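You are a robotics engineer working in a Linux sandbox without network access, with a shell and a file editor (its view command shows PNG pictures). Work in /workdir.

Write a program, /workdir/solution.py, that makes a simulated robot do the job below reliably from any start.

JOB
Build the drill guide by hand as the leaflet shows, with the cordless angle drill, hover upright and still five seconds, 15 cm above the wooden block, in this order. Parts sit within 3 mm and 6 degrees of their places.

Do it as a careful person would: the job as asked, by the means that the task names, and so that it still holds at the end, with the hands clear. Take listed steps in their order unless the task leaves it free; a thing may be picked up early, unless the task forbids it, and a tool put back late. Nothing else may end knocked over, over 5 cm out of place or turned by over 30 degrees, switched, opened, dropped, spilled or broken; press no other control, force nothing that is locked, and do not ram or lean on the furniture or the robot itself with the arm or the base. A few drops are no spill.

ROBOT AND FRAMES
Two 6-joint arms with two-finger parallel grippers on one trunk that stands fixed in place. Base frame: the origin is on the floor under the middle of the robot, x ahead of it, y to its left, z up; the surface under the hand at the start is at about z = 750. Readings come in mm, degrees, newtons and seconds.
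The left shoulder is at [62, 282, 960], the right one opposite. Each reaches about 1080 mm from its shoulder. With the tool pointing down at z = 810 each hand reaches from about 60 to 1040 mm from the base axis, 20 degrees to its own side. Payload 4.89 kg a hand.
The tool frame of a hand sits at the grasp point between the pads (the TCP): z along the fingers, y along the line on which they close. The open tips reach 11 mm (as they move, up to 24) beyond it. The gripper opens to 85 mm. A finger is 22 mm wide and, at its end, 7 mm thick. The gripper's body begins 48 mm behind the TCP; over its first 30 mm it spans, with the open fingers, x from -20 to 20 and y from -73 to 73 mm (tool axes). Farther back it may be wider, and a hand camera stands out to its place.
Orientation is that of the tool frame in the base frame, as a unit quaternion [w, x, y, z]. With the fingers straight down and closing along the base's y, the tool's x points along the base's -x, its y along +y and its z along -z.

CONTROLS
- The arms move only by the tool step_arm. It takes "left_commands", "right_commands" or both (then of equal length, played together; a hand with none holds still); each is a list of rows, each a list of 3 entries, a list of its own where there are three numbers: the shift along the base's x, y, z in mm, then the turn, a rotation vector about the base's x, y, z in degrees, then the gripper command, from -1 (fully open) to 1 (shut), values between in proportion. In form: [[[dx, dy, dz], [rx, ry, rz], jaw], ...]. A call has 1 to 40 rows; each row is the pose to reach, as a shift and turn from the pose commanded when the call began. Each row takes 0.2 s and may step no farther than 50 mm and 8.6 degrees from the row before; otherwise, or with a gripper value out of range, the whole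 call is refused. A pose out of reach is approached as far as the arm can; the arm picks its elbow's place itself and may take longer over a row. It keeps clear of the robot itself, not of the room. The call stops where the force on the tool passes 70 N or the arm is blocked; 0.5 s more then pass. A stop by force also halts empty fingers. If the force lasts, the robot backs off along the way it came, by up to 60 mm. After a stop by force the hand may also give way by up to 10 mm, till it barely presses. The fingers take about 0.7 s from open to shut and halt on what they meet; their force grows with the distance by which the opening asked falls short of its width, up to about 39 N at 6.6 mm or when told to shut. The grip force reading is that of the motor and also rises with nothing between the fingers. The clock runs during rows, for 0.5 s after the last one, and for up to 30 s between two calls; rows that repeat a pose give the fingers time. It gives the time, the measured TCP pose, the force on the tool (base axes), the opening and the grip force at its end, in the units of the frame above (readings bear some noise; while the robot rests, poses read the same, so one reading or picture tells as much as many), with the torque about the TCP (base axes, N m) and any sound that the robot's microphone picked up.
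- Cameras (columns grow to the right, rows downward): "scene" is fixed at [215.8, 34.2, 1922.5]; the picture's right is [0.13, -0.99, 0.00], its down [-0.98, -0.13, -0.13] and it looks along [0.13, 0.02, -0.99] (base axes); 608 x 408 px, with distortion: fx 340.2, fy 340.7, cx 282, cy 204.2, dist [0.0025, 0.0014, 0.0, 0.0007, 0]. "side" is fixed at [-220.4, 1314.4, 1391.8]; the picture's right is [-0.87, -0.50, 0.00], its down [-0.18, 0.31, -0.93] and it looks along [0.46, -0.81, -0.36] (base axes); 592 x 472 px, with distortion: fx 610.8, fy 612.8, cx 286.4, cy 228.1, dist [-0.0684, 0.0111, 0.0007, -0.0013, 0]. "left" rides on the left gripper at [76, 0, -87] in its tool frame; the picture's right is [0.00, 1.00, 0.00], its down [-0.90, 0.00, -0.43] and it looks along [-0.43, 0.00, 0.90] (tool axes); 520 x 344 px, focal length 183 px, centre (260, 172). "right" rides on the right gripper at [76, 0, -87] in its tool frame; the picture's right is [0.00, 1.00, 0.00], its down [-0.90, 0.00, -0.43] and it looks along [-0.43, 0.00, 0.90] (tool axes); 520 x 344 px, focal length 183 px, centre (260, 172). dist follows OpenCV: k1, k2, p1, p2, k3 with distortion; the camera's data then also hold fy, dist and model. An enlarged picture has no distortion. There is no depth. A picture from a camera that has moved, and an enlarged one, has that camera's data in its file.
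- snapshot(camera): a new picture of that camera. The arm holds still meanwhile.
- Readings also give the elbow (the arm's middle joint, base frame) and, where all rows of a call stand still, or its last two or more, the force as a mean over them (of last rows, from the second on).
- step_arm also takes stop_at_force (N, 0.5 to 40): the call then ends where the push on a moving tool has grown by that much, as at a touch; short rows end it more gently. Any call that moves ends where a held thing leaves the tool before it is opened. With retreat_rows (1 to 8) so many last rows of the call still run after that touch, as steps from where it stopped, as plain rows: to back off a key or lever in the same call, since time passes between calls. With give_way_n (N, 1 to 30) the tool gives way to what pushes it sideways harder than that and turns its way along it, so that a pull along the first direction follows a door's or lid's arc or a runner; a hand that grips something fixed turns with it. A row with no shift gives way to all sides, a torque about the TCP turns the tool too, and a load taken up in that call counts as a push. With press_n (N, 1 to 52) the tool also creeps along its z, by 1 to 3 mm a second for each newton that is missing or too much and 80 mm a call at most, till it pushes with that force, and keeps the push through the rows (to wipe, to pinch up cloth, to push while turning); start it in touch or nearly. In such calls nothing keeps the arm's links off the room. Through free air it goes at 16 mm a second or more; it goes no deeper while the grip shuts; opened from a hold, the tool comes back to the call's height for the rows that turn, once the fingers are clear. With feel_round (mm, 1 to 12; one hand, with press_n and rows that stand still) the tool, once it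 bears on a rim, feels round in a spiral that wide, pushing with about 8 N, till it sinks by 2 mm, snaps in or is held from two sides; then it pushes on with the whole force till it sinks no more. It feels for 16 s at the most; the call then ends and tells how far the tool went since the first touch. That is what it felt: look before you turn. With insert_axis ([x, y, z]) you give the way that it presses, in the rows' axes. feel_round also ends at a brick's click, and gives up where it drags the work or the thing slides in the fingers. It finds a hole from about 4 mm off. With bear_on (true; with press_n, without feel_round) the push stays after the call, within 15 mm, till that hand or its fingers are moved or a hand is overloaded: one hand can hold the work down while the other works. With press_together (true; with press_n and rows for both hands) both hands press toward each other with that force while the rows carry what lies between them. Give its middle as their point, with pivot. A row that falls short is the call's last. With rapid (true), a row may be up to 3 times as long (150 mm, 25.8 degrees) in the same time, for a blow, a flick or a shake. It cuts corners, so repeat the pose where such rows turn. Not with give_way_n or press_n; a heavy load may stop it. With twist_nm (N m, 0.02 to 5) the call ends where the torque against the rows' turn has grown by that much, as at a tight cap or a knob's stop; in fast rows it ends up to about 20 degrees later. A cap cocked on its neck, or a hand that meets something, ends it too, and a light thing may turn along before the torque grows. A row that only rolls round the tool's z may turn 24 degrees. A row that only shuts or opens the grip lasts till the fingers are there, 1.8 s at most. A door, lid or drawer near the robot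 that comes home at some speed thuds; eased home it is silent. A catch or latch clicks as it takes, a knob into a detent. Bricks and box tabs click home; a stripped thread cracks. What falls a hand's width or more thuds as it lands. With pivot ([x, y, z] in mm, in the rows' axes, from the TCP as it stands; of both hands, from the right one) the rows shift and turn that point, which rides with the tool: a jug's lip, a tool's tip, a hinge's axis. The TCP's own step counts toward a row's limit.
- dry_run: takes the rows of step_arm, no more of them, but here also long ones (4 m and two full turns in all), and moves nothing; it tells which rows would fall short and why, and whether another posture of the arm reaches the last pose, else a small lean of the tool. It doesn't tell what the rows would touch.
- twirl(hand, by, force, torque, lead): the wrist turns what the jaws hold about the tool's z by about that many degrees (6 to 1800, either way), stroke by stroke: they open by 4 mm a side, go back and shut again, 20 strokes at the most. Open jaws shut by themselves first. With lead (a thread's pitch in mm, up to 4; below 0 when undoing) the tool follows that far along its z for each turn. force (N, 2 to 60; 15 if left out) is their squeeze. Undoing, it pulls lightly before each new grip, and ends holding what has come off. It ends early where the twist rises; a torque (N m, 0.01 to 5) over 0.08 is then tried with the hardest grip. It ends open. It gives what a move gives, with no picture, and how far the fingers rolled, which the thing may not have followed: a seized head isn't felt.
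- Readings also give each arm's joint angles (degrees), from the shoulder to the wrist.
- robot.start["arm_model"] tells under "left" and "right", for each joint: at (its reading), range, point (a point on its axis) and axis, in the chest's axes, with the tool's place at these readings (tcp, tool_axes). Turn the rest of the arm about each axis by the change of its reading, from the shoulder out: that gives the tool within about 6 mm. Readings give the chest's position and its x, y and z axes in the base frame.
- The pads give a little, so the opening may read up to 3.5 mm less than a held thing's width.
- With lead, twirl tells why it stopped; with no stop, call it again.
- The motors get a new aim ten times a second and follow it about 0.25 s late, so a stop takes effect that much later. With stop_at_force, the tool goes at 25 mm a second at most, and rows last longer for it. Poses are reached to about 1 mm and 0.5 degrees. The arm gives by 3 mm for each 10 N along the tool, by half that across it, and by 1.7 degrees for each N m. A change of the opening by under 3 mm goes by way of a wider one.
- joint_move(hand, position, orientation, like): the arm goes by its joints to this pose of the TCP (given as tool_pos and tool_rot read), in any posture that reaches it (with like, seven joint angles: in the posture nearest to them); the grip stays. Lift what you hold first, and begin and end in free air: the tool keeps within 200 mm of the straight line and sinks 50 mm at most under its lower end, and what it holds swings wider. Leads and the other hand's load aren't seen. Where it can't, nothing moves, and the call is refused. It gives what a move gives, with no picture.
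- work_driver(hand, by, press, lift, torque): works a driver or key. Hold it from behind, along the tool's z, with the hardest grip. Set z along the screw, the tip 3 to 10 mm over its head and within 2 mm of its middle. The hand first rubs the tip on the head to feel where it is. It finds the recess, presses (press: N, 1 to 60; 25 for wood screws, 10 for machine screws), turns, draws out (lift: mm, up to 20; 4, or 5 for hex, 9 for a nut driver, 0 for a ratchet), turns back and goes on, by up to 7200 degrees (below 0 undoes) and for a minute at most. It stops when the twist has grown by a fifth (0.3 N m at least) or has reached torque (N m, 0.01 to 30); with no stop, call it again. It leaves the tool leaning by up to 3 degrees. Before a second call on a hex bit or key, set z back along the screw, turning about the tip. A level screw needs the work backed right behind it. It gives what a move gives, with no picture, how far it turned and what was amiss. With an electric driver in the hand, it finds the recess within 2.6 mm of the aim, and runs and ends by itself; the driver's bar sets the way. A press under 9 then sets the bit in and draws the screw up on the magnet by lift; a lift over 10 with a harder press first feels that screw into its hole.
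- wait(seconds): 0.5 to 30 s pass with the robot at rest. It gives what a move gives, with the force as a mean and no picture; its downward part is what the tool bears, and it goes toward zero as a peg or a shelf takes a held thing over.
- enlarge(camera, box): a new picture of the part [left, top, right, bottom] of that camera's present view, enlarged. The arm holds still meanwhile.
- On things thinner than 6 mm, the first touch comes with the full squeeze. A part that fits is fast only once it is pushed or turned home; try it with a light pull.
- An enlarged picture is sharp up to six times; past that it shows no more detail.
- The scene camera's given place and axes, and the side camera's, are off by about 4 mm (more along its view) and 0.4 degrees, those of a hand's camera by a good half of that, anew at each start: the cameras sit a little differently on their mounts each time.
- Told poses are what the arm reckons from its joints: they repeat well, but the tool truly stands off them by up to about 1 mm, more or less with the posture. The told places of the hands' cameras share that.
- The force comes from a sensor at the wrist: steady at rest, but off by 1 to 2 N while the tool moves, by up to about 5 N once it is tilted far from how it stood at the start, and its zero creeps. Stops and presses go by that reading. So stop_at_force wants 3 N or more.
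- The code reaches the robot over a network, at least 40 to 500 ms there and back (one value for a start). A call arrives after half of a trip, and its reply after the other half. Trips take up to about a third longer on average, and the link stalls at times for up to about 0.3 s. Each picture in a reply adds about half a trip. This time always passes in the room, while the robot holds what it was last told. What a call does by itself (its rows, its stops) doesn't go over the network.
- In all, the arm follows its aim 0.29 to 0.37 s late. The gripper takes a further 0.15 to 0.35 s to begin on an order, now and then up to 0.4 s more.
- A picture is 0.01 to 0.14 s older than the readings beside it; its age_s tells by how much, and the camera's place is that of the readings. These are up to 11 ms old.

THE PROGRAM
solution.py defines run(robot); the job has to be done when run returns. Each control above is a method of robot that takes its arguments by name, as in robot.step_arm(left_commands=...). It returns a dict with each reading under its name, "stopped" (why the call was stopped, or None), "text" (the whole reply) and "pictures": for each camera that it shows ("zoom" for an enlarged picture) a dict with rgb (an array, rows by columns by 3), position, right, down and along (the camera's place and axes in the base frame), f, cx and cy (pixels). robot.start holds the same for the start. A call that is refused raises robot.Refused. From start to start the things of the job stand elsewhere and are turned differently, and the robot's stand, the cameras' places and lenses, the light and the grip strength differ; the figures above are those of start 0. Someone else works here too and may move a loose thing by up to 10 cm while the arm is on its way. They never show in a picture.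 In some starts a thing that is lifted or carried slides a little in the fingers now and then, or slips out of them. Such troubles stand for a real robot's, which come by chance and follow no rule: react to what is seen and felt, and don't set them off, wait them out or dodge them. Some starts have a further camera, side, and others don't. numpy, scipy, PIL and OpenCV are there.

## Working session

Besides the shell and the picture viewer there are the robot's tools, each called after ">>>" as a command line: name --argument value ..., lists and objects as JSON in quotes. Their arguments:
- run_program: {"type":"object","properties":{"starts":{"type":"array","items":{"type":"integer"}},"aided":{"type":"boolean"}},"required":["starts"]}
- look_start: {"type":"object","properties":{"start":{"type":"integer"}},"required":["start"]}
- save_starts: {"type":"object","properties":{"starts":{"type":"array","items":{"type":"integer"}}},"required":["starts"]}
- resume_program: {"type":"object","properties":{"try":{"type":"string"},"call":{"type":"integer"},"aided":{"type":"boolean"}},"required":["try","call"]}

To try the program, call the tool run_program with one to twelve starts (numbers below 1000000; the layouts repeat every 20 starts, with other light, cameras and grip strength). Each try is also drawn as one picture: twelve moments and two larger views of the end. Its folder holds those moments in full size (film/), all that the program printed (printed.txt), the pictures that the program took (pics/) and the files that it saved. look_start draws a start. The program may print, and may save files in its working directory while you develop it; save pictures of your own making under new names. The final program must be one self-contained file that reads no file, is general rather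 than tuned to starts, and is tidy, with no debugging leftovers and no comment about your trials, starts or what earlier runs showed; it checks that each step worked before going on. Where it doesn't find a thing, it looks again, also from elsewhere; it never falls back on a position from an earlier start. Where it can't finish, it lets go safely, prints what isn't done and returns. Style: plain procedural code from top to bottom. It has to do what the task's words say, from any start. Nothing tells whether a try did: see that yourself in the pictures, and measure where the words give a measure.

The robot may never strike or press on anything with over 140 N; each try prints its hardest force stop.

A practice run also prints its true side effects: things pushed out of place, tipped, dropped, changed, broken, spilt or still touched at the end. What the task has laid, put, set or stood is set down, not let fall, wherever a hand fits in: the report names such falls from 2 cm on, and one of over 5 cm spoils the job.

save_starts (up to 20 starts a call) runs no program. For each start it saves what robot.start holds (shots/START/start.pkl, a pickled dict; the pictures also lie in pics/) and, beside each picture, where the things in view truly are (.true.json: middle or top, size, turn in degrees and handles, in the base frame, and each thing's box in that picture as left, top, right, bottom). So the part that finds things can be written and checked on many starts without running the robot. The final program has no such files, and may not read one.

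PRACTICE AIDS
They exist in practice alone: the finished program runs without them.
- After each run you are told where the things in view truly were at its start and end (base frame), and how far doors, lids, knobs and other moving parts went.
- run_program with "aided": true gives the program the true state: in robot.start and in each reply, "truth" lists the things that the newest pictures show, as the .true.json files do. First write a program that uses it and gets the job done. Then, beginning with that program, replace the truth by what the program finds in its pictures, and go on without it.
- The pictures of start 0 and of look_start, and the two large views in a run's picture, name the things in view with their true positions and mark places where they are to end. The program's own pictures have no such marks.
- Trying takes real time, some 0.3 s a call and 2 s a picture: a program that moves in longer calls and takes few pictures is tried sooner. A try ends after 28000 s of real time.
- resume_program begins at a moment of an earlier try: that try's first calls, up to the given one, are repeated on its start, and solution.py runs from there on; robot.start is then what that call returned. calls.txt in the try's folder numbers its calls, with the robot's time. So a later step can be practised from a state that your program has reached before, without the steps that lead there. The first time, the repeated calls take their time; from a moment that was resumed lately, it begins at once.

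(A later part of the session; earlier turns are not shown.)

>>> run_program --starts '[500,501,502,503,504,505,506,507,508,509]'

```text
start 500: the program ran to its end; ended at 840 s after 348 calls; force stops 0; side effects: none; picture: runs/042_start500/film.png
truly, at the start (base frame, mm): guide post middle [508.0, -100.0, 773.0], turned 77.0 degrees; guide post middle [611.0, 62.0, 799.0], turned -45.0 degrees; guide bar middle [323.0, -183.0, 779.0], turned 63.0 degrees; gold drill bushing middle [475.0, 55.0, 779.0], turned -26.0 degrees; black drill bushing middle [422.0, 88.0, 779.0], turned 149.0 degrees; gold drill bushing middle [465.0, -145.0, 779.0], turned -77.0 degrees; cordless angle drill middle [728.0, 12.0, 956.0], turned -65.0 degrees; wooden block middle [556.0, 208.0, 806.0], turned 90.0 degrees; gold drill bit middle [755.0, -45.0, 1074.0], turned -35.0 degrees; drill chuck middle [737.0, -6.0, 1074.0], turned to -0.0 degrees (shut 0.0, open 360.0); bar clamp middle [424.0, 305.0, 681.0], turned 152.0 degrees; guide parts board middle [385.0, -60.0, 781.0], turned -90.0 degrees; plywood sheet middle [582.0, -9.0, 756.0], turned 90.0 degrees; two amp-hour battery pack middle [729.0, 10.0, 798.0], turned -65.0 degrees
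truly, at the end (base frame, mm): guide post middle [499.0, 220.0, 858.0], turned 30.0 degrees; guide post middle [651.0, 220.0, 858.0], turned -17.0 degrees; guide bar middle [575.0, 220.0, 878.0], turned 180.0 degrees; gold drill bushing middle [613.0, 219.0, 880.0], turned 33.0 degrees; black drill bushing middle [575.0, 220.0, 880.0], turned 148.0 degrees; gold drill bushing middle [537.0, 220.0, 880.0], turned -31.0 degrees; cordless angle drill middle [730.0, 13.0, 956.0], turned -65.0 degrees; wooden block middle [557.0, 208.0, 806.0], turned 90.0 degrees; drill guide leaflet middle [569.0, 572.0, 883.0], turned -92.0 degrees
truly, parts that move: drill chuck turns from 0 (shut) to 360 (open) degrees: -0 at the start, -0 to -0 on the way, -0 at the end; drill direction switch slides from -5 (shut) to 5 (open) mm: -0 at the start, -0 to -0 on the way, 0 at the end; drill trigger slides from 0 (shut) to 7 (open) mm: -0 at the start, -0 to -0 on the way, -0 at the end; sliding clamp jaw slides from 0 (shut) to 135 (open) mm: 41.7 at the start, 41.7 to 41.7 on the way, 41.7 at the end; clamp pump lever turns from 0 (shut) to 19 (open) degrees: -0 at the start, -0 to -0 on the way, -0 at the end
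Trouble: the post slipped out
Trouble: the post slipped out
Trouble: the post slipped out
Trouble: the bar slipped out
The guide is built, and the drill has hovered over the block.

start 501: the program ran to its end; ended at 618 s after 255 calls; force stops 0; side effects: none; picture: runs/042_start501/film.png
truly, at the start (base frame, mm): guide post middle [561.0, -54.0, 799.0], turned -66.0 degrees; guide post middle [672.0, 175.0, 799.0], turned 5.0 degrees; guide bar middle [319.0, 108.0, 777.0], turned -102.0 degrees; gold drill bushing middle [474.0, -104.0, 779.0], turned 36.0 degrees; black drill bushing middle [521.0, 65.0, 779.0], turned -179.0 degrees; gold drill bushing middle [596.0, 175.0, 779.0], turned 91.0 degrees; cordless angle drill middle [728.0, 62.0, 956.0], turned -65.0 degrees; wooden block middle [556.0, 258.0, 806.0], turned 90.0 degrees; gold drill bit middle [755.0, 5.0, 1074.0], turned -36.0 degrees; drill chuck middle [737.0, 44.0, 1074.0], turned to -0.0 degrees (shut 0.0, open 360.0); drill direction switch middle [725.0, 70.0, 974.0], slid to -0.0 (shut -5.0, open 5.0); drill trigger middle [730.0, 58.0, 941.0], slid to -0.0 (shut 0.0, open 7.0); bar clamp middle [424.0, 355.0, 681.0], turned 152.0 degrees
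truly, at the end (base frame, mm): guide post middle [651.0, 269.0, 858.0], turned -51.0 degrees; guide post middle [499.0, 269.0, 858.0], turned 20.0 degrees; guide bar middle [574.0, 270.0, 878.0], turned -180.0 degrees; gold drill bushing middle [612.0, 270.0, 880.0], turned 82.0 degrees; black drill bushing middle [574.0, 270.0, 880.0], turned -134.0 degrees; gold drill bushing middle [536.0, 270.0, 880.0], turned 120.0 degrees; cordless angle drill middle [728.0, 63.0, 956.0], turned -66.0 degrees; wooden block middle [557.0, 258.0, 806.0], turned 90.0 degrees
truly, parts that move: drill chuck turns from 0 (shut) to 360 (open) degrees: -0 at the start, -0 to -0 on the way, 0 at the end; drill direction switch slides from -5 (shut) to 5 (open) mm: -0 at the start, -0 to -0 on the way, 0 at the end; drill trigger slides from 0 (shut) to 7 (open) mm: -0 at the start, -0 to -0 on the way, -0 at the end; sliding clamp jaw slides from 0 (shut) to 135 (open) mm: 41.7 at the start, 41.7 to 41.7 on the way, 41.7 at the end; clamp pump lever turns from 0 (shut) to 19 (open) degrees: -0 at the start, -0 to -0 on the way, -0 at the end
Trouble: the gold bushing has been moved
The guide is built, and the drill has hovered over the block.

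start 502: the program ran to its end; ended at 546 s after 219 calls; force stops 0; side effects: none; picture: runs/042_start502/film.png
truly, at the start (base frame, mm): guide post middle [655.0, 124.0, 799.0], turned 40.0 degrees; guide post middle [639.0, -97.0, 799.0], turned 118.0 degrees; guide bar middle [313.0, -71.0, 785.0], turned 100.0 degrees; gold drill bushing middle [411.0, -217.0, 779.0], turned 175.0 degrees; black drill bushing middle [548.0, -85.0, 779.0], turned 39.0 degrees; gold drill bushing middle [554.0, -170.0, 779.0], turned 20.0 degrees; cordless angle drill middle [678.0, 12.0, 956.0], turned -65.0 degrees; wooden block middle [506.0, 208.0, 806.0], turned 90.0 degrees; gold drill bit middle [705.0, -45.0, 1074.0], turned -36.0 degrees; drill chuck middle [687.0, -6.0, 1074.0], turned to -0.0 degrees (shut 0.0, open 360.0); drill direction switch middle [675.0, 20.0, 974.0], slid to -0.0 (shut -5.0, open 5.0); drill trigger middle [680.0, 8.0, 941.0], slid to -0.0 (shut 0.0, open 7.0); two amp-hour battery pack middle [679.0, 10.0, 798.0], turned -65.0 degrees; plywood sheet middle [532.0, -9.0, 756.0], turned 90.0 degrees; bar clamp middle [374.0, 305.0, 681.0], turned 152.0 degrees; guide parts board middle [335.0, -60.0, 781.0], turned -90.0 degrees
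truly, at the end (base frame, mm): guide post middle [601.0, 220.0, 858.0], turned 86.0 degrees; guide post middle [449.0, 219.0, 858.0], turned -152.0 degrees; guide bar middle [524.0, 220.0, 878.0], turned -180.0 degrees; gold drill bushing middle [562.0, 220.0, 880.0], turned -139.0 degrees; black drill bushing middle [524.0, 219.0, 880.0], turned 54.0 degrees; gold drill bushing middle [486.0, 219.0, 880.0], turned 51.0 degrees; cordless angle drill middle [678.0, 13.0, 956.0], turned -64.0 degrees; wooden block middle [507.0, 208.0, 806.0], turned 90.0 degrees; drill guide leaflet middle [533.0, 598.0, 883.0], turned -91.0 degrees
truly, parts that move: drill chuck turns from 0 (shut) to 360 (open) degrees: -0 at the start, -0 to -0 on the way, 0 at the end; drill direction switch slides from -5 (shut) to 5 (open) mm: -0 at the start, -0 to -0 on the way, 0 at the end; drill trigger slides from 0 (shut) to 7 (open) mm: -0 at the start, -0 to -0 on the way, -0 at the end; sliding clamp jaw slides from 0 (shut) to 135 (open) mm: 41.7 at the start, 41.7 to 41.7 on the way, 41.7 at the end
The guide is built, and the drill has hovered over the block.

start 503: the program ran to its end; ended at 598 s after 217 calls; force stops 0; side effects: none; picture: runs/042_start503/film.png
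truly, at the start (base frame, mm): guide post middle [572.0, -21.0, 799.0], turned -52.0 degrees; guide post middle [533.0, -249.0, 799.0], turned -16.0 degrees; guide bar middle [302.0, -132.0, 773.0], turned -83.0 degrees; gold drill bushing middle [636.0, -98.0, 779.0], turned 106.0 degrees; black drill bushing middle [460.0, -262.0, 779.0], turned 46.0 degrees; gold drill bushing middle [643.0, -162.0, 779.0], turned -71.0 degrees; cordless angle drill middle [728.0, -137.0, 956.0], turned -65.0 degrees; wooden block middle [556.0, 58.0, 806.0], turned 90.0 degrees; gold drill bit middle [755.0, -195.0, 1074.0], turned -36.0 degrees; drill chuck middle [737.0, -156.0, 1074.0], turned to -0.0 degrees (shut 0.0, open 360.0); drill direction switch middle [725.0, -130.0, 974.0], slid to -0.0 (shut -5.0, open 5.0); drill trigger middle [730.0, -141.0, 941.0], slid to -0.0 (shut 0.0, open 7.0); two amp-hour battery pack middle [729.0, -140.0, 798.0], turned -65.0 degrees; bar clamp middle [424.0, 155.0, 681.0], turned 152.0 degrees; plywood sheet middle [582.0, -158.0, 756.0], turned 90.0 degrees; guide parts board middle [385.0, -210.0, 781.0], turned -90.0 degrees
truly, at the end (base frame, mm): guide post middle [498.0, 70.0, 858.0], turned -52.0 degrees; guide post middle [651.0, 70.0, 858.0], turned 45.0 degrees; guide bar middle [574.0, 70.0, 878.0], turned 0.0 degrees; gold drill bushing middle [612.0, 70.0, 880.0], turned 150.0 degrees; black drill bushing middle [574.0, 70.0, 880.0], turned 91.0 degrees; gold drill bushing middle [535.0, 71.0, 880.0], turned -56.0 degrees; cordless angle drill middle [729.0, -137.0, 956.0], turned -66.0 degrees; wooden block middle [556.0, 58.0, 806.0], turned 90.0 degrees; drill guide leaflet middle [553.0, 439.0, 883.0],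 turned -98.0 degrees
truly, parts that move: drill chuck turns from 0 (shut) to 360 (open) degrees: -0 at the start, -0 to -0 on the way, 0 at the end; drill direction switch slides from -5 (shut) to 5 (open) mm: -0 at the start, -0 to -0 on the way, 0 at the end; drill trigger slides from 0 (shut) to 7 (open) mm: -0 at the start, -0 to -0 on the way, -0 at the end; sliding clamp jaw slides from 0 (shut) to 135 (open) mm: 41.7 at the start, 41.7 to 41.7 on the way, 41.7 at the end
The guide is built, and the drill has hovered over the block.

start 504: the program ran to its end; ended at 604 s after 242 calls; force stops 0; side effects: none; picture: runs/042_start504/film.png
truly, at the start (base frame, mm): guide post middle [505.0, -46.0, 799.0], turned 167.0 degrees; guide post middle [451.0, 7.0, 799.0], turned 46.0 degrees; guide bar middle [337.0, -92.0, 784.0], turned -113.0 degrees; gold drill bushing middle [720.0, 25.0, 779.0], turned -84.0 degrees; black drill bushing middle [579.0, 5.0, 779.0], turned 64.0 degrees; gold drill bushing middle [501.0, -156.0, 779.0], turned -178.0 degrees; cordless angle drill middle [728.0, -88.0, 956.0], turned -65.0 degrees; wooden block middle [556.0, 108.0, 806.0], turned 90.0 degrees; gold drill bit middle [755.0, -145.0, 1074.0], turned -36.0 degrees; drill chuck middle [737.0, -106.0, 1074.0], turned to -0.0 degrees (shut 0.0, open 360.0); drill direction switch middle [725.0, -80.0, 974.0], slid to -0.0 (shut -5.0, open 5.0); bar clamp middle [424.0, 205.0, 681.0], turned 152.0 degrees; drill guide leaflet middle [608.0, 437.0, 883.0], turned -90.0 degrees; guide parts board middle [385.0, -160.0, 781.0], turned -90.0 degrees; plywood sheet middle [582.0, -109.0, 756.0], turned 90.0 degrees; two amp-hour battery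 pack middle [729.0, -90.0, 798.0], turned -65.0 degrees
truly, at the end (base frame, mm): guide post middle [651.0, 119.0, 858.0], turned -163.0 degrees; guide post middle [498.0, 120.0, 858.0], turned 61.0 degrees; guide bar middle [575.0, 120.0, 878.0], turned 180.0 degrees; gold drill bushing middle [613.0, 119.0, 880.0], turned -129.0 degrees; black drill bushing middle [575.0, 120.0, 880.0], turned 109.0 degrees; gold drill bushing middle [537.0, 120.0, 880.0], turned -178.0 degrees; cordless angle drill middle [730.0, -87.0, 956.0], turned -65.0 degrees; wooden block middle [557.0, 108.0, 806.0], turned 90.0 degrees
truly, parts that move: drill chuck turns from 0 (shut) to 360 (open) degrees: -0 at the start, -0 to -0 on the way, 0 at the end; drill direction switch slides from -5 (shut) to 5 (open) mm: -0 at the start, -0 to -0 on the way, 0 at the end; sliding clamp jaw slides from 0 (shut) to 135 (open) mm: 41.7 at the start, 41.7 to 41.7 on the way, 41.7 at the end; drill trigger slides from 0 (shut) to 7 (open) mm: -0 at the start, -0 to -0 on the way, -0 at the end; clamp release button slides from 0 (shut) to 5 (open) mm: -0 at the start, -0 to -0 on the way, -0 at the end; clamp pump lever turns from 0 (shut) to 19 (open) degrees: -0 at the start, -0 to -0 on the way, -0 at the end
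The guide is built, and the drill has hovered over the block.

start 505: the program ran to its end; ended at 517 s after 215 calls; force stops 0; side effects: none; picture: runs/042_start505/film.png
truly, at the start (base frame, mm): guide post middle [660.0, 98.0, 799.0], turned -29.0 degrees; guide post middle [628.0, -69.0, 799.0], turned 177.0 degrees; guide bar middle [374.0, 22.0, 776.0], turned -142.0 degrees; gold drill bushing middle [711.0, -9.0, 779.0], turned 172.0 degrees; black drill bushing middle [721.0, 85.0, 779.0], turned -109.0 degrees; gold drill bushing middle [739.0, -62.0, 779.0], turned 90.0 degrees; cordless angle drill middle [806.0, -153.0, 956.0], turned -110.0 degrees; wooden block middle [823.0, 107.0, 806.0], turned 45.0 degrees; gold drill bit middle [785.0, -212.0, 1074.0], turned -80.0 degrees; drill chuck middle [800.0, -172.0, 1074.0], turned to -0.0 degrees (shut 0.0, open 360.0); drill direction switch middle [809.0, -145.0, 974.0], slid to -0.0 (shut -5.0, open 5.0); drill trigger middle [805.0, -157.0, 941.0], slid to -0.0 (shut 0.0, open 7.0); guide parts board middle [513.0, 39.0, 781.0], turned -135.0 degrees; plywood sheet middle [688.0, -64.0, 756.0], turned 45.0 degrees
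truly, at the end (base frame, mm): guide post middle [898.0, 49.0, 858.0], turned -44.0 degrees; guide post middle [791.0, 156.0, 858.0], turned -152.0 degrees; guide bar middle [845.0, 102.0, 878.0], turned -45.0 degrees; gold drill bushing middle [818.0, 129.0, 880.0], turned 143.0 degrees; black drill bushing middle [845.0, 102.0, 880.0], turned -109.0 degrees; gold drill bushing middle [872.0, 76.0, 880.0], turned 75.0 degrees; cordless angle drill middle [808.0, -152.0, 956.0], turned -109.0 degrees; wooden block middle [823.0, 107.0, 806.0], turned 45.0 degrees
truly, parts that move: drill chuck turns from 0 (shut) to 360 (open) degrees: -0 at the start, -0 to -0 on the way, 0 at the end; drill direction switch slides from -5 (shut) to 5 (open) mm: -0 at the start, -0 to -0 on the way, 0 at the end; drill trigger slides from 0 (shut) to 7 (open) mm: -0 at the start, -0 to -0 on the way, -0 at the end; sliding clamp jaw slides from 0 (shut) to 135 (open) mm: 41.7 at the start, 41.7 to 41.7 on the way, 41.7 at the end; clamp release button slides from 0 (shut) to 5 (open) mm: -0 at the start, -0 to -0 on the way, -0 at the end
The guide is built, and the drill has hovered over the block.

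start 506: the program ran to its end; ended at 637 s after 240 calls; force stops 0; side effects: none; picture: runs/042_start506/film.png
truly, at the start (base frame, mm): guide post middle [484.0, -34.0, 799.0], turned -2.0 degrees; guide post middle [501.0, 114.0, 773.0], turned 90.0 degrees; guide bar middle [320.0, 44.0, 781.0], turned 118.0 degrees; gold drill bushing middle [490.0, 192.0, 779.0], turned -165.0 degrees; black drill bushing middle [500.0, 16.0, 779.0], turned -80.0 degrees; gold drill bushing middle [691.0, -31.0, 779.0], turned 15.0 degrees; cordless angle drill middle [728.0, 62.0, 956.0], turned -65.0 degrees; wooden block middle [701.0, 246.0, 806.0], turned -77.0 degrees; gold drill bit middle [755.0, 5.0, 1074.0], turned -37.0 degrees; drill chuck middle [737.0, 44.0, 1074.0], turned to -0.0 degrees (shut 0.0, open 360.0); drill guide leaflet middle [560.0, 621.0, 883.0], turned -95.0 degrees; drill direction switch middle [725.0, 70.0, 974.0], slid to -0.0 (shut -5.0, open 5.0); drill trigger middle [730.0, 58.0, 941.0], slid to -0.0 (shut 0.0, open 7.0); masking tape strip middle [802.0, 459.0, 750.0], turned 170.0 degrees; bar clamp middle [424.0, 355.0, 681.0], turned 152.0 degrees; masking tape strip middle [812.0, 557.0, 750.0], turned 172.0 degrees
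truly, at the end (base frame, mm): guide post middle [760.0, 247.0, 858.0], turned 11.0 degrees; guide post middle [612.0, 212.0, 858.0], turned -151.0 degrees; guide bar middle [685.0, 229.0, 878.0], turned -167.0 degrees; gold drill bushing middle [722.0, 238.0, 880.0], turned -1.0 degrees; black drill bushing middle [685.0, 229.0, 880.0], turned -36.0 degrees; gold drill bushing middle [649.0, 220.0, 880.0], turned 43.0 degrees; cordless angle drill middle [726.0, 62.0, 956.0], turned -65.0 degrees; wooden block middle [701.0, 246.0, 806.0], turned -77.0 degrees; drill guide leaflet middle [560.0, 621.0, 883.0], turned -95.0 degrees
truly, parts that move: drill chuck turns from 0 (shut) to 360 (open) degrees: -0 at the start, -0 to -0 on the way, 0 at the end; drill direction switch slides from -5 (shut) to 5 (open) mm: -0 at the start, -0 to -0 on the way, 0 at the end; drill trigger slides from 0 (shut) to 7 (open) mm: -0 at the start, -0 to -0 on the way, -0 at the end; sliding clamp jaw slides from 0 (shut) to 135 (open) mm: 41.7 at the start, 41.7 to 41.7 on the way, 41.7 at the end
The guide is built, and the drill has hovered over the block.

start 507: the program ran to its end; ended at 565 s after 236 calls; force stops 0; side effects: none; picture: runs/042_start507/film.png
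truly, at the start (base frame, mm): guide post middle [569.0, -184.0, 799.0], turned -144.0 degrees; guide post middle [498.0, -71.0, 799.0], turned 80.0 degrees; guide bar middle [337.0, -13.0, 784.0], turned 119.0 degrees; gold drill bushing middle [534.0, -16.0, 779.0], turned -21.0 degrees; black drill bushing middle [527.0, 110.0, 779.0], turned 16.0 degrees; gold drill bushing middle [669.0, -93.0, 779.0], turned 54.0 degrees; cordless angle drill middle [728.0, 12.0, 956.0], turned -65.0 degrees; wooden block middle [556.0, 208.0, 806.0], turned 90.0 degrees; gold drill bit middle [755.0, -45.0, 1074.0], turned -35.0 degrees; drill chuck middle [737.0, -6.0, 1074.0], turned to -0.0 degrees (shut 0.0, open 360.0); drill direction switch middle [725.0, 20.0, 974.0], slid to -0.0 (shut -5.0, open 5.0); bar clamp middle [424.0, 305.0, 681.0], turned 152.0 degrees; guide parts board middle [385.0, -60.0, 781.0], turned -90.0 degrees; drill guide leaflet middle [559.0, 580.0, 883.0], turned -85.0 degrees; plywood sheet middle [582.0, -9.0, 756.0], turned 90.0 degrees; two amp-hour battery pack middle [729.0, 10.0, 798.0], turned -65.0 degrees
truly, at the end (base frame, mm): guide post middle [499.0, 220.0, 858.0], turned -54.0 degrees; guide post middle [651.0, 220.0, 858.0], turned 94.0 degrees; guide bar middle [575.0, 220.0, 878.0], turned 180.0 degrees; gold drill bushing middle [614.0, 220.0, 880.0], turned -6.0 degrees; black drill bushing middle [575.0, 220.0, 880.0], turned 15.0 degrees; gold drill bushing middle [538.0, 220.0, 880.0], turned 141.0 degrees; cordless angle drill middle [730.0, 13.0, 956.0], turned -66.0 degrees; wooden block middle [557.0, 208.0, 806.0], turned 90.0 degrees; drill guide leaflet middle [559.0, 580.0, 883.0], turned -85.0 degrees
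truly, parts that move: drill chuck turns from 0 (shut) to 360 (open) degrees: -0 at the start, -0 to -0 on the way, 0 at the end; drill direction switch slides from -5 (shut) to 5 (open) mm: -0 at the start, -0 to -0 on the way, 0 at the end; drill trigger slides from 0 (shut) to 7 (open) mm: -0 at the start, -0 to -0 on the way, -0 at the end; sliding clamp jaw slides from 0 (shut) to 135 (open) mm: 41.7 at the start, 41.7 to 41.7 on the way, 41.7 at the end; clamp pump lever turns from 0 (shut) to 19 (open) degrees: -0 at the start, -0 to -0 on the way, -0 at the end
Trouble: the gold bushing has been moved
The guide is built, and the drill has hovered over the block.

start 508: the program ran to its end; ended at 612 s after 219 calls; force stops 0; side effects: none; picture: runs/042_start508/film.png
truly, at the start (base frame, mm): guide post middle [537.0, -24.0, 799.0], turned 64.0 degrees; guide post middle [445.0, -36.0, 799.0], turned -139.0 degrees; guide bar middle [266.0, -275.0, 775.0], turned 104.0 degrees; gold drill bushing middle [623.0, -211.0, 779.0], turned -102.0 degrees; black drill bushing middle [420.0, -176.0, 779.0], turned -155.0 degrees; gold drill bushing middle [501.0, -263.0, 779.0], turned 140.0 degrees; cordless angle drill middle [678.0, -87.0, 956.0], turned -65.0 degrees; wooden block middle [506.0, 108.0, 806.0], turned 90.0 degrees; gold drill bit middle [705.0, -145.0, 1074.0], turned -35.0 degrees; drill chuck middle [687.0, -106.0, 1074.0], turned to -0.0 degrees (shut 0.0, open 360.0); drill direction switch middle [675.0, -80.0, 974.0], slid to -0.0 (shut -5.0, open 5.0); drill trigger middle [680.0, -91.0, 941.0], slid to -0.0 (shut 0.0, open 7.0); bar clamp middle [374.0, 205.0, 681.0], turned 152.0 degrees; two amp-hour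 battery pack middle [679.0, -90.0, 798.0], turned -65.0 degrees; masking tape strip middle [751.0, 309.0, 750.0], turned 170.0 degrees; plywood sheet middle [532.0, -108.0, 756.0], turned 90.0 degrees
truly, at the end (base frame, mm): guide post middle [449.0, 120.0, 858.0], turned 78.0 degrees; guide post middle [601.0, 119.0, 858.0], turned -124.0 degrees; guide bar middle [525.0, 120.0, 878.0], turned 180.0 degrees; gold drill bushing middle [486.0, 121.0, 880.0], turned -72.0 degrees; black drill bushing middle [525.0, 120.0, 880.0], turned -170.0 degrees; gold drill bushing middle [563.0, 120.0, 880.0], turned 156.0 degrees; cordless angle drill middle [679.0, -87.0, 956.0], turned -65.0 degrees; wooden block middle [506.0, 108.0, 806.0], turned 90.0 degrees; drill guide leaflet middle [490.0, 486.0, 883.0], turned -87.0 degrees
truly, parts that move: drill chuck turns from 0 (shut) to 360 (open) degrees: -0 at the start, -0 to -0 on the way, 0 at the end; drill direction switch slides from -5 (shut) to 5 (open) mm: -0 at the start, -0 to -0 on the way, 0 at the end; drill trigger slides from 0 (shut) to 7 (open) mm: -0 at the start, -0 to -0 on the way, -0 at the end; sliding clamp jaw slides from 0 (shut) to 135 (open) mm: 41.7 at the start, 41.7 to 41.7 on the way, 41.7 at the end; clamp pump lever turns from 0 (shut) to 19 (open) degrees: -0 at the start, -0 to -0 on the way, -0 at the end
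The guide is built, and the drill has hovered over the block.

start 509: the program ran to its end; ended at 552 s after 216 calls; force stops 0; side effects: none; picture: runs/042_start509/film.png
truly, at the start (base frame, mm): guide post middle [527.0, 37.0, 799.0], turned -21.0 degrees; guide post middle [509.0, 84.0, 799.0], turned -59.0 degrees; guide bar middle [330.0, -102.0, 784.0], turned -74.0 degrees; gold drill bushing middle [589.0, -156.0, 779.0], turned -21.0 degrees; black drill bushing middle [427.0, -215.0, 779.0], turned 163.0 degrees; gold drill bushing middle [639.0, 102.0, 779.0], turned -123.0 degrees; cordless angle drill middle [728.0, 12.0, 956.0], turned -65.0 degrees; wooden block middle [556.0, 208.0, 806.0], turned 90.0 degrees; gold drill bit middle [755.0, -45.0, 1074.0], turned -35.0 degrees; drill chuck middle [737.0, -6.0, 1074.0], turned to -0.0 degrees (shut 0.0, open 360.0); drill direction switch middle [725.0, 20.0, 974.0], slid to -0.0 (shut -5.0, open 5.0); drill trigger middle [730.0, 8.0, 941.0], slid to -0.0 (shut 0.0, open 7.0); bar clamp middle [424.0, 305.0, 681.0], turned 152.0 degrees; plywood sheet middle [582.0, -9.0, 756.0], turned 90.0 degrees; guide parts board middle [385.0, -60.0, 781.0], turned -90.0 degrees; two amp-hour battery pack middle [729.0, 10.0, 798.0], turned -65.0 degrees
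truly, at the end (base frame, mm): guide post middle [651.0, 219.0, 858.0], turned -21.0 degrees; guide post middle [499.0, 219.0, 858.0], turned -45.0 degrees; guide bar middle [575.0, 219.0, 878.0], turned 0.0 degrees; gold drill bushing middle [613.0, 219.0, 880.0], turned 24.0 degrees; black drill bushing middle [576.0, 219.0, 880.0], turned -122.0 degrees; gold drill bushing middle [538.0, 219.0, 880.0], turned -168.0 degrees; cordless angle drill middle [729.0, 12.0, 956.0], turned -65.0 degrees; wooden block middle [557.0, 207.0, 806.0], turned 90.0 degrees; drill guide leaflet middle [560.0, 602.0, 883.0], turned -88.0 degrees
truly, parts that move: drill chuck turns from 0 (shut) to 360 (open) degrees: -0 at the start, -0 to -0 on the way, 0 at the end; drill direction switch slides from -5 (shut) to 5 (open) mm: -0 at the start, -0 to -0 on the way, 0 at the end; drill trigger slides from 0 (shut) to 7 (open) mm: -0 at the start, -0 to -0 on the way, -0 at the end; sliding clamp jaw slides from 0 (shut) to 135 (open) mm: 41.7 at the start, 41.7 to 41.7 on the way, 41.7 at the end; clamp release button slides from 0 (shut) to 5 (open) mm: -0 at the start, -0 to -0 on the way, -0 at the end
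The guide is built, and the drill has hovered over the block.
```

>>> run_program --starts '[510,511,512,513,514,515,516,517,518,519]'

```text
start 510: the program ran to its end; ended at 741 s after 257 calls; force stops 0; side effects: none; picture: runs/043_start510/film.png
truly, at the start (base frame, mm): guide post middle [511.0, -110.0, 799.0], turned 16.0 degrees; guide post middle [627.0, 114.0, 799.0], turned 153.0 degrees; guide bar middle [350.0, -60.0, 785.0], turned -90.0 degrees; gold drill bushing middle [518.0, 114.0, 779.0], turned 69.0 degrees; black drill bushing middle [602.0, 1.0, 779.0], turned -133.0 degrees; gold drill bushing middle [511.0, 33.0, 779.0], turned -79.0 degrees; cordless angle drill middle [728.0, 13.0, 956.0], turned -65.0 degrees; wooden block middle [556.0, 208.0, 806.0], turned 90.0 degrees; gold drill bit middle [755.0, -45.0, 1074.0], turned -36.0 degrees; drill chuck middle [737.0, -6.0, 1074.0], turned to -0.0 degrees (shut 0.0, open 360.0); drill direction switch middle [725.0, 20.0, 974.0], slid to -0.0 (shut -5.0, open 5.0); drill trigger middle [730.0, 9.0, 941.0], slid to -0.0 (shut 0.0, open 7.0); bar clamp middle [424.0, 305.0, 681.0], turned 152.0 degrees
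truly, at the end (base frame, mm): guide post middle [651.0, 220.0, 858.0], turned 31.0 degrees; guide post middle [499.0, 219.0, 858.0], turned 168.0 degrees; guide bar middle [575.0, 220.0, 878.0], turned 0.0 degrees; gold drill bushing middle [537.0, 220.0, 880.0], turned 171.0 degrees; black drill bushing middle [575.0, 220.0, 880.0], turned -117.0 degrees; gold drill bushing middle [613.0, 220.0, 880.0], turned -64.0 degrees; cordless angle drill middle [729.0, 12.0, 956.0], turned -65.0 degrees; wooden block middle [556.0, 208.0, 806.0], turned 90.0 degrees; drill guide leaflet middle [536.0, 595.0, 883.0], turned -89.0 degrees
truly, parts that move: drill chuck turns from 0 (shut) to 360 (open) degrees: -0 at the start, -0 to -0 on the way, 0 at the end; drill direction switch slides from -5 (shut) to 5 (open) mm: -0 at the start, -0 to -0 on the way, 0 at the end; drill trigger slides from 0 (shut) to 7 (open) mm: -0 at the start, -0 to -0 on the way, -0 at the end; sliding clamp jaw slides from 0 (shut) to 135 (open) mm: 41.7 at the start, 41.7 to 41.7 on the way, 41.7 at the end
Trouble: the gold bushing has been moved
The guide is built, and the drill has hovered over the block.

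start 511: the program ran to its end; ended at 620 s after 241 calls; force stops 0; side effects: none; picture: runs/043_start511/film.png
truly, at the start (base frame, mm): guide post middle [526.0, -116.0, 799.0], turned 55.0 degrees; guide post middle [579.0, -279.0, 799.0], turned -104.0 degrees; guide bar middle [289.0, -188.0, 785.0], turned 109.0 degrees; gold drill bushing middle [515.0, -227.0, 779.0], turned -59.0 degrees; black drill bushing middle [572.0, -64.0, 779.0], turned 126.0 degrees; gold drill bushing middle [406.0, -365.0, 771.0], turned -18.0 degrees; cordless angle drill middle [678.0, -138.0, 956.0], turned -65.0 degrees; wooden block middle [506.0, 58.0, 806.0], turned 90.0 degrees; gold drill bit middle [705.0, -195.0, 1074.0], turned -36.0 degrees; drill chuck middle [687.0, -156.0, 1074.0], turned to -0.0 degrees (shut 0.0, open 360.0); drill direction switch middle [675.0, -130.0, 974.0], slid to -0.0 (shut -5.0, open 5.0); drill trigger middle [680.0, -142.0, 941.0], slid to -0.0 (shut 0.0, open 7.0); bar clamp middle [374.0, 155.0, 681.0], turned 152.0 degrees; two amp-hour battery pack middle [679.0, -140.0, 798.0], turned -65.0 degrees; guide parts board middle [335.0, -210.0, 781.0], turned -90.0 degrees; plywood sheet middle [532.0, -159.0, 756.0], turned 90.0 degrees
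truly, at the end (base frame, mm): guide post middle [601.0, 69.0, 858.0], turned 70.0 degrees; guide post middle [448.0, 70.0, 858.0], turned 150.0 degrees; guide bar middle [525.0, 69.0, 878.0], turned 180.0 degrees; gold drill bushing middle [563.0, 69.0, 880.0], turned -121.0 degrees; black drill bushing middle [525.0, 69.0, 880.0], turned 110.0 degrees; gold drill bushing middle [487.0, 70.0, 880.0], turned 90.0 degrees; cordless angle drill middle [680.0, -137.0, 956.0], turned -66.0 degrees; wooden block middle [507.0, 58.0, 806.0], turned 90.0 degrees; drill guide leaflet middle [487.0, 434.0, 883.0], turned -93.0 degrees
truly, parts that move: drill chuck turns from 0 (shut) to 360 (open) degrees: -0 at the start, -0 to -0 on the way, 0 at the end; drill direction switch slides from -5 (shut) to 5 (open) mm: -0 at the start, -0 to -0 on the way, 0 at the end; drill trigger slides from 0 (shut) to 7 (open) mm: -0 at the start, -0 to -0 on the way, -0 at the end; sliding clamp jaw slides from 0 (shut) to 135 (open) mm: 41.7 at the start, 41.7 to 41.7 on the way, 41.7 at the end
Trouble: the fingers missed the gold bushing
The guide is built, and the drill has hovered over the block.

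start 512: the program ran to its end; ended at 640 s after 243 calls; force stops 0; side effects: none; picture: runs/043_start512/film.png
truly, at the start (base frame, mm): guide post middle [587.0, 16.0, 799.0], turned -179.0 degrees; guide post middle [549.0, 116.0, 799.0], turned -124.0 degrees; guide bar middle [335.0, -172.0, 779.0], turned 76.0 degrees; gold drill bushing middle [645.0, -132.0, 779.0], turned -57.0 degrees; black drill bushing middle [506.0, -231.0, 779.0], turned -32.0 degrees; gold drill bushing middle [688.0, -89.0, 779.0], turned 176.0 degrees; cordless angle drill middle [728.0, 12.0, 956.0], turned -65.0 degrees; wooden block middle [556.0, 208.0, 806.0], turned 90.0 degrees; gold drill bit middle [755.0, -45.0, 1074.0], turned -35.0 degrees; drill chuck middle [737.0, -6.0, 1074.0], turned to -0.0 degrees (shut 0.0, open 360.0); drill direction switch middle [725.0, 20.0, 974.0], slid to -0.0 (shut -5.0, open 5.0); bar clamp middle [424.0, 305.0, 681.0], turned 152.0 degrees
truly, at the end (base frame, mm): guide post middle [651.0, 220.0, 858.0], turned -88.0 degrees; guide post middle [499.0, 219.0, 858.0], turned -123.0 degrees; guide bar middle [574.0, 219.0, 878.0], turned -180.0 degrees; gold drill bushing middle [537.0, 218.0, 880.0], turned -26.0 degrees; black drill bushing middle [575.0, 219.0, 880.0], turned 43.0 degrees; gold drill bushing middle [612.0, 219.0, 880.0], turned 148.0 degrees; cordless angle drill middle [728.0, 12.0, 956.0], turned -65.0 degrees; wooden block middle [557.0, 207.0, 806.0], turned 90.0 degrees; drill guide leaflet middle [575.0, 589.0, 883.0], turned -83.0 degrees
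truly, parts that move: drill chuck turns from 0 (shut) to 360 (open) degrees: -0 at the start, -0 to -0 on the way, 0 at the end; drill direction switch slides from -5 (shut) to 5 (open) mm: -0 at the start, -0 to -0 on the way, 0 at the end; drill trigger slides from 0 (shut) to 7 (open) mm: -0 at the start, -0 to -0 on the way, -0 at the end; sliding clamp jaw slides from 0 (shut) to 135 (open) mm: 41.7 at the start, 41.7 to 41.7 on the way, 41.7 at the end; clamp pump lever turns from 0 (shut) to 19 (open) degrees: -0 at the start, -0 to -0 on the way, -0 at the end
Trouble: the gold bushing slipped out
The guide is built, and the drill has hovered over the block.

start 513: the program ran to its end; ended at 824 s after 327 calls; force stops 0; side effects: none; picture: runs/043_start513/film.png
truly, at the start (base frame, mm): guide post middle [382.0, -163.0, 799.0], turned 73.0 degrees; guide post middle [427.0, 12.0, 799.0], turned -45.0 degrees; guide bar middle [262.0, -35.0, 779.0], turned 95.0 degrees; gold drill bushing middle [560.0, 116.0, 779.0], turned -50.0 degrees; black drill bushing middle [494.0, 122.0, 779.0], turned 124.0 degrees; gold drill bushing middle [467.0, -12.0, 779.0], turned -173.0 degrees; cordless angle drill middle [678.0, 62.0, 956.0], turned -65.0 degrees; wooden block middle [455.0, 207.0, 806.0], turned -92.0 degrees; gold drill bit middle [705.0, 5.0, 1074.0], turned -34.0 degrees; drill chuck middle [687.0, 44.0, 1074.0], turned to -0.0 degrees (shut 0.0, open 360.0); drill direction switch middle [675.0, 70.0, 974.0], slid to -0.0 (shut -5.0, open 5.0); drill trigger middle [680.0, 58.0, 941.0], slid to -0.0 (shut 0.0, open 7.0); two amp-hour battery pack middle [679.0, 60.0, 798.0], turned -65.0 degrees; plywood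 sheet middle [532.0, 41.0, 756.0], turned 90.0 degrees; guide parts board middle [335.0, -10.0, 781.0], turned -90.0 degrees
truly, at the end (base frame, mm): guide post middle [511.0, 194.0, 858.0], turned 106.0 degrees; guide post middle [359.0, 202.0, 858.0], turned 6.0 degrees; guide bar middle [436.0, 198.0, 878.0], turned -3.0 degrees; gold drill bushing middle [398.0, 200.0, 880.0], turned -3.0 degrees; black drill bushing middle [436.0, 198.0, 880.0], turned 122.0 degrees; gold drill bushing middle [474.0, 196.0, 880.0], turned -145.0 degrees; cordless angle drill middle [680.0, 63.0, 956.0], turned -66.0 degrees; wooden block middle [453.0, 209.0, 806.0], turned -93.0 degrees; drill guide leaflet middle [510.0, 657.0, 883.0], turned -100.0 degrees
truly, parts that move: drill chuck turns from 0 (shut) to 360 (open) degrees: -0 at the start, -0 to -0 on the way, 0 at the end; drill direction switch slides from -5 (shut) to 5 (open) mm: -0 at the start, -0 to -0 on the way, 0 at the end; drill trigger slides from 0 (shut) to 7 (open) mm: -0 at the start, -0 to -0 on the way, -0 at the end; sliding clamp jaw slides from 0 (shut) to 135 (open) mm: 41.7 at the start, 41.7 to 41.7 on the way, 41.7 at the end; clamp pump lever turns from 0 (shut) to 19 (open) degrees: -0 at the start, -0 to -0 on the way, -0 at the end
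Trouble: the post slipped out
Trouble: the fingers missed the gold bushing
Trouble: the gold bushing slipped out
The guide is built, and the drill has hovered over the block.

start 514: the program ran to its end; ended at 544 s after 216 calls; force stops 0; side effects: none; picture: runs/043_start514/film.png
truly, at the start (base frame, mm): guide post middle [534.0, -86.0, 799.0], turned 140.0 degrees; guide post middle [439.0, -24.0, 799.0], turned 81.0 degrees; guide bar middle [314.0, -188.0, 783.0], turned -94.0 degrees; gold drill bushing middle [444.0, -268.0, 779.0], turned -23.0 degrees; black drill bushing middle [419.0, -76.0, 779.0], turned -140.0 degrees; gold drill bushing middle [421.0, -206.0, 779.0], turned -113.0 degrees; cordless angle drill middle [678.0, -38.0, 956.0], turned -65.0 degrees; wooden block middle [506.0, 158.0, 806.0], turned 90.0 degrees; gold drill bit middle [705.0, -95.0, 1074.0], turned -35.0 degrees; drill chuck middle [687.0, -56.0, 1074.0], turned to -0.0 degrees (shut 0.0, open 360.0); drill direction switch middle [675.0, -30.0, 974.0], slid to -0.0 (shut -5.0, open 5.0); drill trigger middle [680.0, -42.0, 941.0], slid to -0.0 (shut 0.0, open 7.0); bar clamp middle [374.0, 255.0, 681.0], turned 152.0 degrees; drill guide leaflet middle [518.0, 521.0, 883.0], turned -86.0 degrees; masking tape strip middle [752.0, 359.0, 750.0], turned 170.0 degrees; two amp-hour battery pack middle [679.0, -40.0, 798.0], turned -65.0 degrees
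truly, at the end (base frame, mm): guide post middle [449.0, 169.0, 858.0], turned 155.0 degrees; guide post middle [601.0, 169.0, 858.0], turned 80.0 degrees; guide bar middle [525.0, 169.0, 878.0], turned 0.0 degrees; gold drill bushing middle [487.0, 169.0, 880.0], turned 21.0 degrees; black drill bushing middle [525.0, 169.0, 880.0], turned -95.0 degrees; gold drill bushing middle [563.0, 169.0, 880.0], turned -67.0 degrees; cordless angle drill middle [678.0, -35.0, 956.0], turned -65.0 degrees; wooden block middle [506.0, 158.0, 806.0], turned 90.0 degrees; drill guide leaflet middle [518.0, 521.0, 883.0], turned -86.0 degrees
truly, parts that move: drill chuck turns from 0 (shut) to 360 (open) degrees: -0 at the start, -0 to -0 on the way, 0 at the end; drill direction switch slides from -5 (shut) to 5 (open) mm: -0 at the start, -0 to -0 on the way, 0 at the end; drill trigger slides from 0 (shut) to 7 (open) mm: -0 at the start, -0 to -0 on the way, -0 at the end; sliding clamp jaw slides from 0 (shut) to 135 (open) mm: 41.7 at the start, 41.7 to 41.7 on the way, 41.7 at the end; clamp pump lever turns from 0 (shut) to 19 (open) degrees: -0 at the start, -0 to -0 on the way, -0 at the end
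The guide is built, and the drill has hovered over the block.

start 515: the program ran to its end; ended at 507 s after 216 calls; force stops 0; side effects: none; picture: runs/043_start515/film.png
truly, at the start (base frame, mm): guide post middle [569.0, -99.0, 799.0], turned -146.0 degrees; guide post middle [537.0, -265.0, 799.0], turned 26.0 degrees; guide bar middle [298.0, -11.0, 772.0], turned 98.0 degrees; gold drill bushing middle [620.0, -198.0, 779.0], turned -6.0 degrees; black drill bushing middle [467.0, -10.0, 779.0], turned -22.0 degrees; gold drill bushing middle [576.0, -148.0, 779.0], turned 46.0 degrees; cordless angle drill middle [728.0, -38.0, 956.0], turned -65.0 degrees; wooden block middle [585.0, 110.0, 806.0], turned -85.0 degrees; gold drill bit middle [755.0, -95.0, 1074.0], turned -35.0 degrees; drill chuck middle [737.0, -56.0, 1074.0], turned to -0.0 degrees (shut 0.0, open 360.0); drill direction switch middle [725.0, -30.0, 974.0], slid to -0.0 (shut -5.0, open 5.0); drill trigger middle [730.0, -42.0, 941.0], slid to -0.0 (shut 0.0, open 7.0); guide parts board middle [385.0, -110.0, 781.0], turned -90.0 degrees; bar clamp middle [424.0, 255.0, 681.0], turned 152.0 degrees; plywood sheet middle [582.0, -59.0, 756.0], turned 90.0 degrees
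truly, at the end (base frame, mm): guide post middle [492.0, 90.0, 858.0], turned -126.0 degrees; guide post middle [644.0, 103.0, 858.0], turned 15.0 degrees; guide bar middle [568.0, 96.0, 878.0], turned -175.0 degrees; gold drill bushing middle [606.0, 99.0, 880.0], turned 74.0 degrees; black drill bushing middle [568.0, 96.0, 880.0], turned 2.0 degrees; gold drill bushing middle [530.0, 93.0, 880.0], turned 65.0 degrees; cordless angle drill middle [729.0, -36.0, 956.0], turned -65.0 degrees; wooden block middle [585.0, 110.0, 806.0], turned -85.0 degrees; drill guide leaflet middle [563.0, 557.0, 883.0], turned -80.0 degrees
truly, parts that move: drill chuck turns from 0 (shut) to 360 (open) degrees: -0 at the start, -0 to -0 on the way, 0 at the end; drill direction switch slides from -5 (shut) to 5 (open) mm: -0 at the start, -0 to -0 on the way, 0 at the end; drill trigger slides from 0 (shut) to 7 (open) mm: -0 at the start, -0 to -0 on the way, -0 at the end; sliding clamp jaw slides from 0 (shut) to 135 (open) mm: 41.7 at the start, 41.7 to 41.7 on the way, 41.7 at the end
The guide is built, and the drill has hovered over the block.

start 516: the program ran to its end; ended at 585 s after 217 calls; force stops 0; side effects: none; picture: runs/043_start516/film.png
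truly, at the start (base frame, mm): guide post middle [548.0, -105.0, 799.0], turned 8.0 degrees; guide post middle [402.0, 43.0, 799.0], turned -157.0 degrees; guide bar middle [300.0, -110.0, 785.0], turned -90.0 degrees; gold drill bushing middle [591.0, -74.0, 779.0], turned 146.0 degrees; black drill bushing middle [421.0, -48.0, 779.0], turned 98.0 degrees; gold drill bushing middle [509.0, -104.0, 779.0], turned 76.0 degrees; cordless angle drill middle [678.0, -38.0, 956.0], turned -65.0 degrees; wooden block middle [506.0, 158.0, 806.0], turned 90.0 degrees; drill chuck middle [687.0, -56.0, 1074.0], turned to -0.0 degrees (shut 0.0, open 360.0); drill direction switch middle [675.0, -30.0, 974.0], slid to -0.0 (shut -5.0, open 5.0); gold drill bit middle [705.0, -95.0, 1074.0], turned -36.0 degrees; drill trigger middle [680.0, -42.0, 941.0], slid to -0.0 (shut 0.0, open 7.0); two amp-hour battery pack middle [679.0, -40.0, 798.0], turned -65.0 degrees; bar clamp middle [374.0, 255.0, 681.0], turned 152.0 degrees; guide parts board middle [335.0, -110.0, 781.0], turned -90.0 degrees; plywood sheet middle [532.0, -59.0, 756.0], turned 90.0 degrees
truly, at the end (base frame, mm): guide post middle [601.0, 170.0, 858.0], turned 23.0 degrees; guide post middle [449.0, 170.0, 858.0], turned -141.0 degrees; guide bar middle [525.0, 170.0, 878.0], turned 0.0 degrees; gold drill bushing middle [487.0, 171.0, 880.0], turned 161.0 degrees; black drill bushing middle [525.0, 170.0, 880.0], turned 143.0 degrees; gold drill bushing middle [563.0, 170.0, 880.0], turned 91.0 degrees; cordless angle drill middle [679.0, -37.0, 956.0], turned -65.0 degrees; wooden block middle [507.0, 158.0, 806.0], turned 90.0 degrees; drill guide leaflet middle [531.0, 558.0, 883.0], turned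 -96.0 degrees
truly, parts that move: drill chuck turns from 0 (shut) to 360 (open) degrees: -0 at the start, -0 to -0 on the way, 0 at the end; drill direction switch slides from -5 (shut) to 5 (open) mm: -0 at the start, -0 to -0 on the way, 0 at the end; drill trigger slides from 0 (shut) to 7 (open) mm: -0 at the start, -0 to -0 on the way, -0 at the end; sliding clamp jaw slides from 0 (shut) to 135 (open) mm: 41.7 at the start, 41.7 to 41.7 on the way, 41.7 at the end
The guide is built, and the drill has hovered over the block.

start 517: the program ran to its end; ended at 569 s after 217 calls; force stops 0; side effects: none; picture: runs/043_start517/film.png
truly, at the start (base frame, mm): guide post middle [534.0, 4.0, 799.0], turned 124.0 degrees; guide post middle [638.0, 48.0, 799.0], turned 15.0 degrees; guide bar middle [331.0, 42.0, 785.0], turned -77.0 degrees; gold drill bushing middle [586.0, 45.0, 779.0], turned -42.0 degrees; black drill bushing middle [484.0, -101.0, 779.0], turned -114.0 degrees; gold drill bushing middle [626.0, -27.0, 779.0], turned 147.0 degrees; cordless angle drill middle [728.0, 62.0, 956.0], turned -65.0 degrees; wooden block middle [556.0, 258.0, 806.0], turned 90.0 degrees; gold drill bit middle [755.0, 5.0, 1074.0], turned -36.0 degrees; drill chuck middle [737.0, 44.0, 1074.0], turned to 0.0 degrees (shut 0.0, open 360.0); drill direction switch middle [725.0, 70.0, 974.0], slid to -0.0 (shut -5.0, open 5.0); guide parts board middle [385.0, -10.0, 781.0], turned -90.0 degrees; plywood sheet middle [582.0, 41.0, 756.0], turned 90.0 degrees; two amp-hour battery pack middle [729.0, 60.0, 798.0], turned -65.0 degrees; bar clamp middle [424.0, 355.0, 681.0], turned 152.0 degrees
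truly, at the end (base frame, mm): guide post middle [651.0, 270.0, 858.0], turned 139.0 degrees; guide post middle [498.0, 269.0, 858.0], turned 91.0 degrees; guide bar middle [574.0, 269.0, 878.0], turned 0.0 degrees; gold drill bushing middle [612.0, 269.0, 880.0], turned -71.0 degrees; black drill bushing middle [574.0, 269.0, 880.0], turned -68.0 degrees; gold drill bushing middle [536.0, 269.0, 880.0], turned -153.0 degrees; cordless angle drill middle [728.0, 63.0, 956.0], turned -65.0 degrees; wooden block middle [557.0, 258.0, 806.0], turned 90.0 degrees; drill guide leaflet middle [523.0, 644.0, 883.0], turned -90.0 degrees
truly, parts that move: drill chuck turns from 0 (shut) to 360 (open) degrees: 0 at the start, 0 to 0 on the way, 0 at the end; drill direction switch slides from -5 (shut) to 5 (open) mm: -0 at the start, -0 to -0 on the way, 0 at the end; drill trigger slides from 0 (shut) to 7 (open) mm: -0 at the start, -0 to -0 on the way, -0 at the end; sliding clamp jaw slides from 0 (shut) to 135 (open) mm: 41.7 at the start, 41.7 to 41.7 on the way, 41.7 at the end
The guide is built, and the drill has hovered over the block.

start 518: the program ran to its end; ended at 656 s after 227 calls; force stops 0; side effects: none; picture: runs/043_start518/film.png
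truly, at the start (base frame, mm): guide post middle [618.0, -103.0, 799.0], turned -169.0 degrees; guide post middle [524.0, -83.0, 799.0], turned 115.0 degrees; guide bar middle [285.0, 54.0, 779.0], turned -92.0 degrees; gold drill bushing middle [377.0, -195.0, 779.0], turned 93.0 degrees; black drill bushing middle [442.0, -182.0, 779.0], turned 28.0 degrees; gold drill bushing middle [361.0, 80.0, 779.0], turned 18.0 degrees; cordless angle drill middle [678.0, 13.0, 956.0], turned -65.0 degrees; wooden block middle [569.0, 150.0, 806.0], turned 91.0 degrees; gold drill bit middle [705.0, -45.0, 1074.0], turned -36.0 degrees; drill chuck middle [687.0, -6.0, 1074.0], turned to -0.0 degrees (shut 0.0, open 360.0); drill direction switch middle [675.0, 20.0, 974.0], slid to -0.0 (shut -5.0, open 5.0); drill trigger middle [680.0, 9.0, 941.0], slid to -0.0 (shut 0.0, open 7.0); guide parts board middle [335.0, -60.0, 781.0], turned -90.0 degrees; plywood sheet middle [532.0, -8.0, 756.0], turned 90.0 degrees; two amp-hour battery pack middle [679.0, 10.0, 798.0], turned -65.0 degrees; bar clamp middle [374.0, 305.0, 681.0], turned 152.0 degrees
truly, at the end (base frame, mm): guide post middle [661.0, 164.0, 858.0], turned -141.0 degrees; guide post middle [509.0, 161.0, 858.0], turned -158.0 degrees; guide bar middle [585.0, 162.0, 878.0], turned -179.0 degrees; gold drill bushing middle [546.0, 162.0, 880.0], turned 57.0 degrees; black drill bushing middle [585.0, 162.0, 880.0], turned 67.0 degrees; gold drill bushing middle [623.0, 162.0, 880.0], turned -42.0 degrees; cordless angle drill middle [677.0, 13.0, 956.0], turned -65.0 degrees; wooden block middle [568.0, 150.0, 806.0], turned 91.0 degrees; drill guide leaflet middle [527.0, 578.0, 883.0], turned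 -93.0 degrees
truly, parts that move: drill chuck turns from 0 (shut) to 360 (open) degrees: -0 at the start, -0 to -0 on the way, 0 at the end; drill direction switch slides from -5 (shut) to 5 (open) mm: -0 at the start, -0 to -0 on the way, 0 at the end; drill trigger slides from 0 (shut) to 7 (open) mm: -0 at the start, -0 to -0 on the way, -0 at the end; sliding clamp jaw slides from 0 (shut) to 135 (open) mm: 41.7 at the start, 41.7 to 41.7 on the way, 41.7 at the end
The guide is built, and the drill has hovered over the block.

start 519: the program ran to its end; ended at 544 s after 218 calls; force stops 0; side effects: none; picture: runs/043_start519/film.png
truly, at the start (base frame, mm): guide post middle [511.0, -99.0, 799.0], turned -90.0 degrees; guide post middle [563.0, -37.0, 799.0], turned -170.0 degrees; guide bar middle [349.0, -132.0, 785.0], turned 88.0 degrees; gold drill bushing middle [511.0, -24.0, 779.0], turned 63.0 degrees; black drill bushing middle [609.0, 16.0, 779.0], turned 69.0 degrees; gold drill bushing middle [575.0, -129.0, 779.0], turned 83.0 degrees; cordless angle drill middle [728.0, -88.0, 956.0], turned -65.0 degrees; wooden block middle [556.0, 108.0, 806.0], turned 90.0 degrees; gold drill bit middle [755.0, -145.0, 1074.0], turned -36.0 degrees; drill chuck middle [737.0, -106.0, 1074.0], turned to -0.0 degrees (shut 0.0, open 360.0); drill direction switch middle [725.0, -80.0, 974.0], slid to -0.0 (shut -5.0, open 5.0); drill trigger middle [730.0, -92.0, 941.0], slid to -0.0 (shut 0.0, open 7.0); bar clamp middle [424.0, 205.0, 681.0], turned 152.0 degrees; guide parts board middle [385.0, -160.0, 781.0], turned -90.0 degrees
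truly, at the end (base frame, mm): guide post middle [651.0, 120.0, 858.0], turned -60.0 degrees; guide post middle [498.0, 120.0, 858.0], turned -170.0 degrees; guide bar middle [575.0, 119.0, 878.0], turned -180.0 degrees; gold drill bushing middle [614.0, 119.0, 880.0], turned 138.0 degrees; black drill bushing middle [575.0, 119.0, 880.0], turned 114.0 degrees; gold drill bushing middle [537.0, 120.0, 880.0], turned 113.0 degrees; cordless angle drill middle [730.0, -88.0, 956.0], turned -65.0 degrees; wooden block middle [557.0, 108.0, 806.0], turned 90.0 degrees; drill guide leaflet middle [552.0, 502.0, 883.0], turned -90.0 degrees
truly, parts that move: drill chuck turns from 0 (shut) to 360 (open) degrees: -0 at the start, -0 to -0 on the way, 0 at the end; drill direction switch slides from -5 (shut) to 5 (open) mm: -0 at the start, -0 to -0 on the way, 0 at the end; drill trigger slides from 0 (shut) to 7 (open) mm: -0 at the start, -0 to -0 on the way, -0 at the end; sliding clamp jaw slides from 0 (shut) to 135 (open) mm: 41.7 at the start, 41.7 to 41.7 on the way, 41.7 at the end
The guide is built, and the drill has hovered over the block.
```

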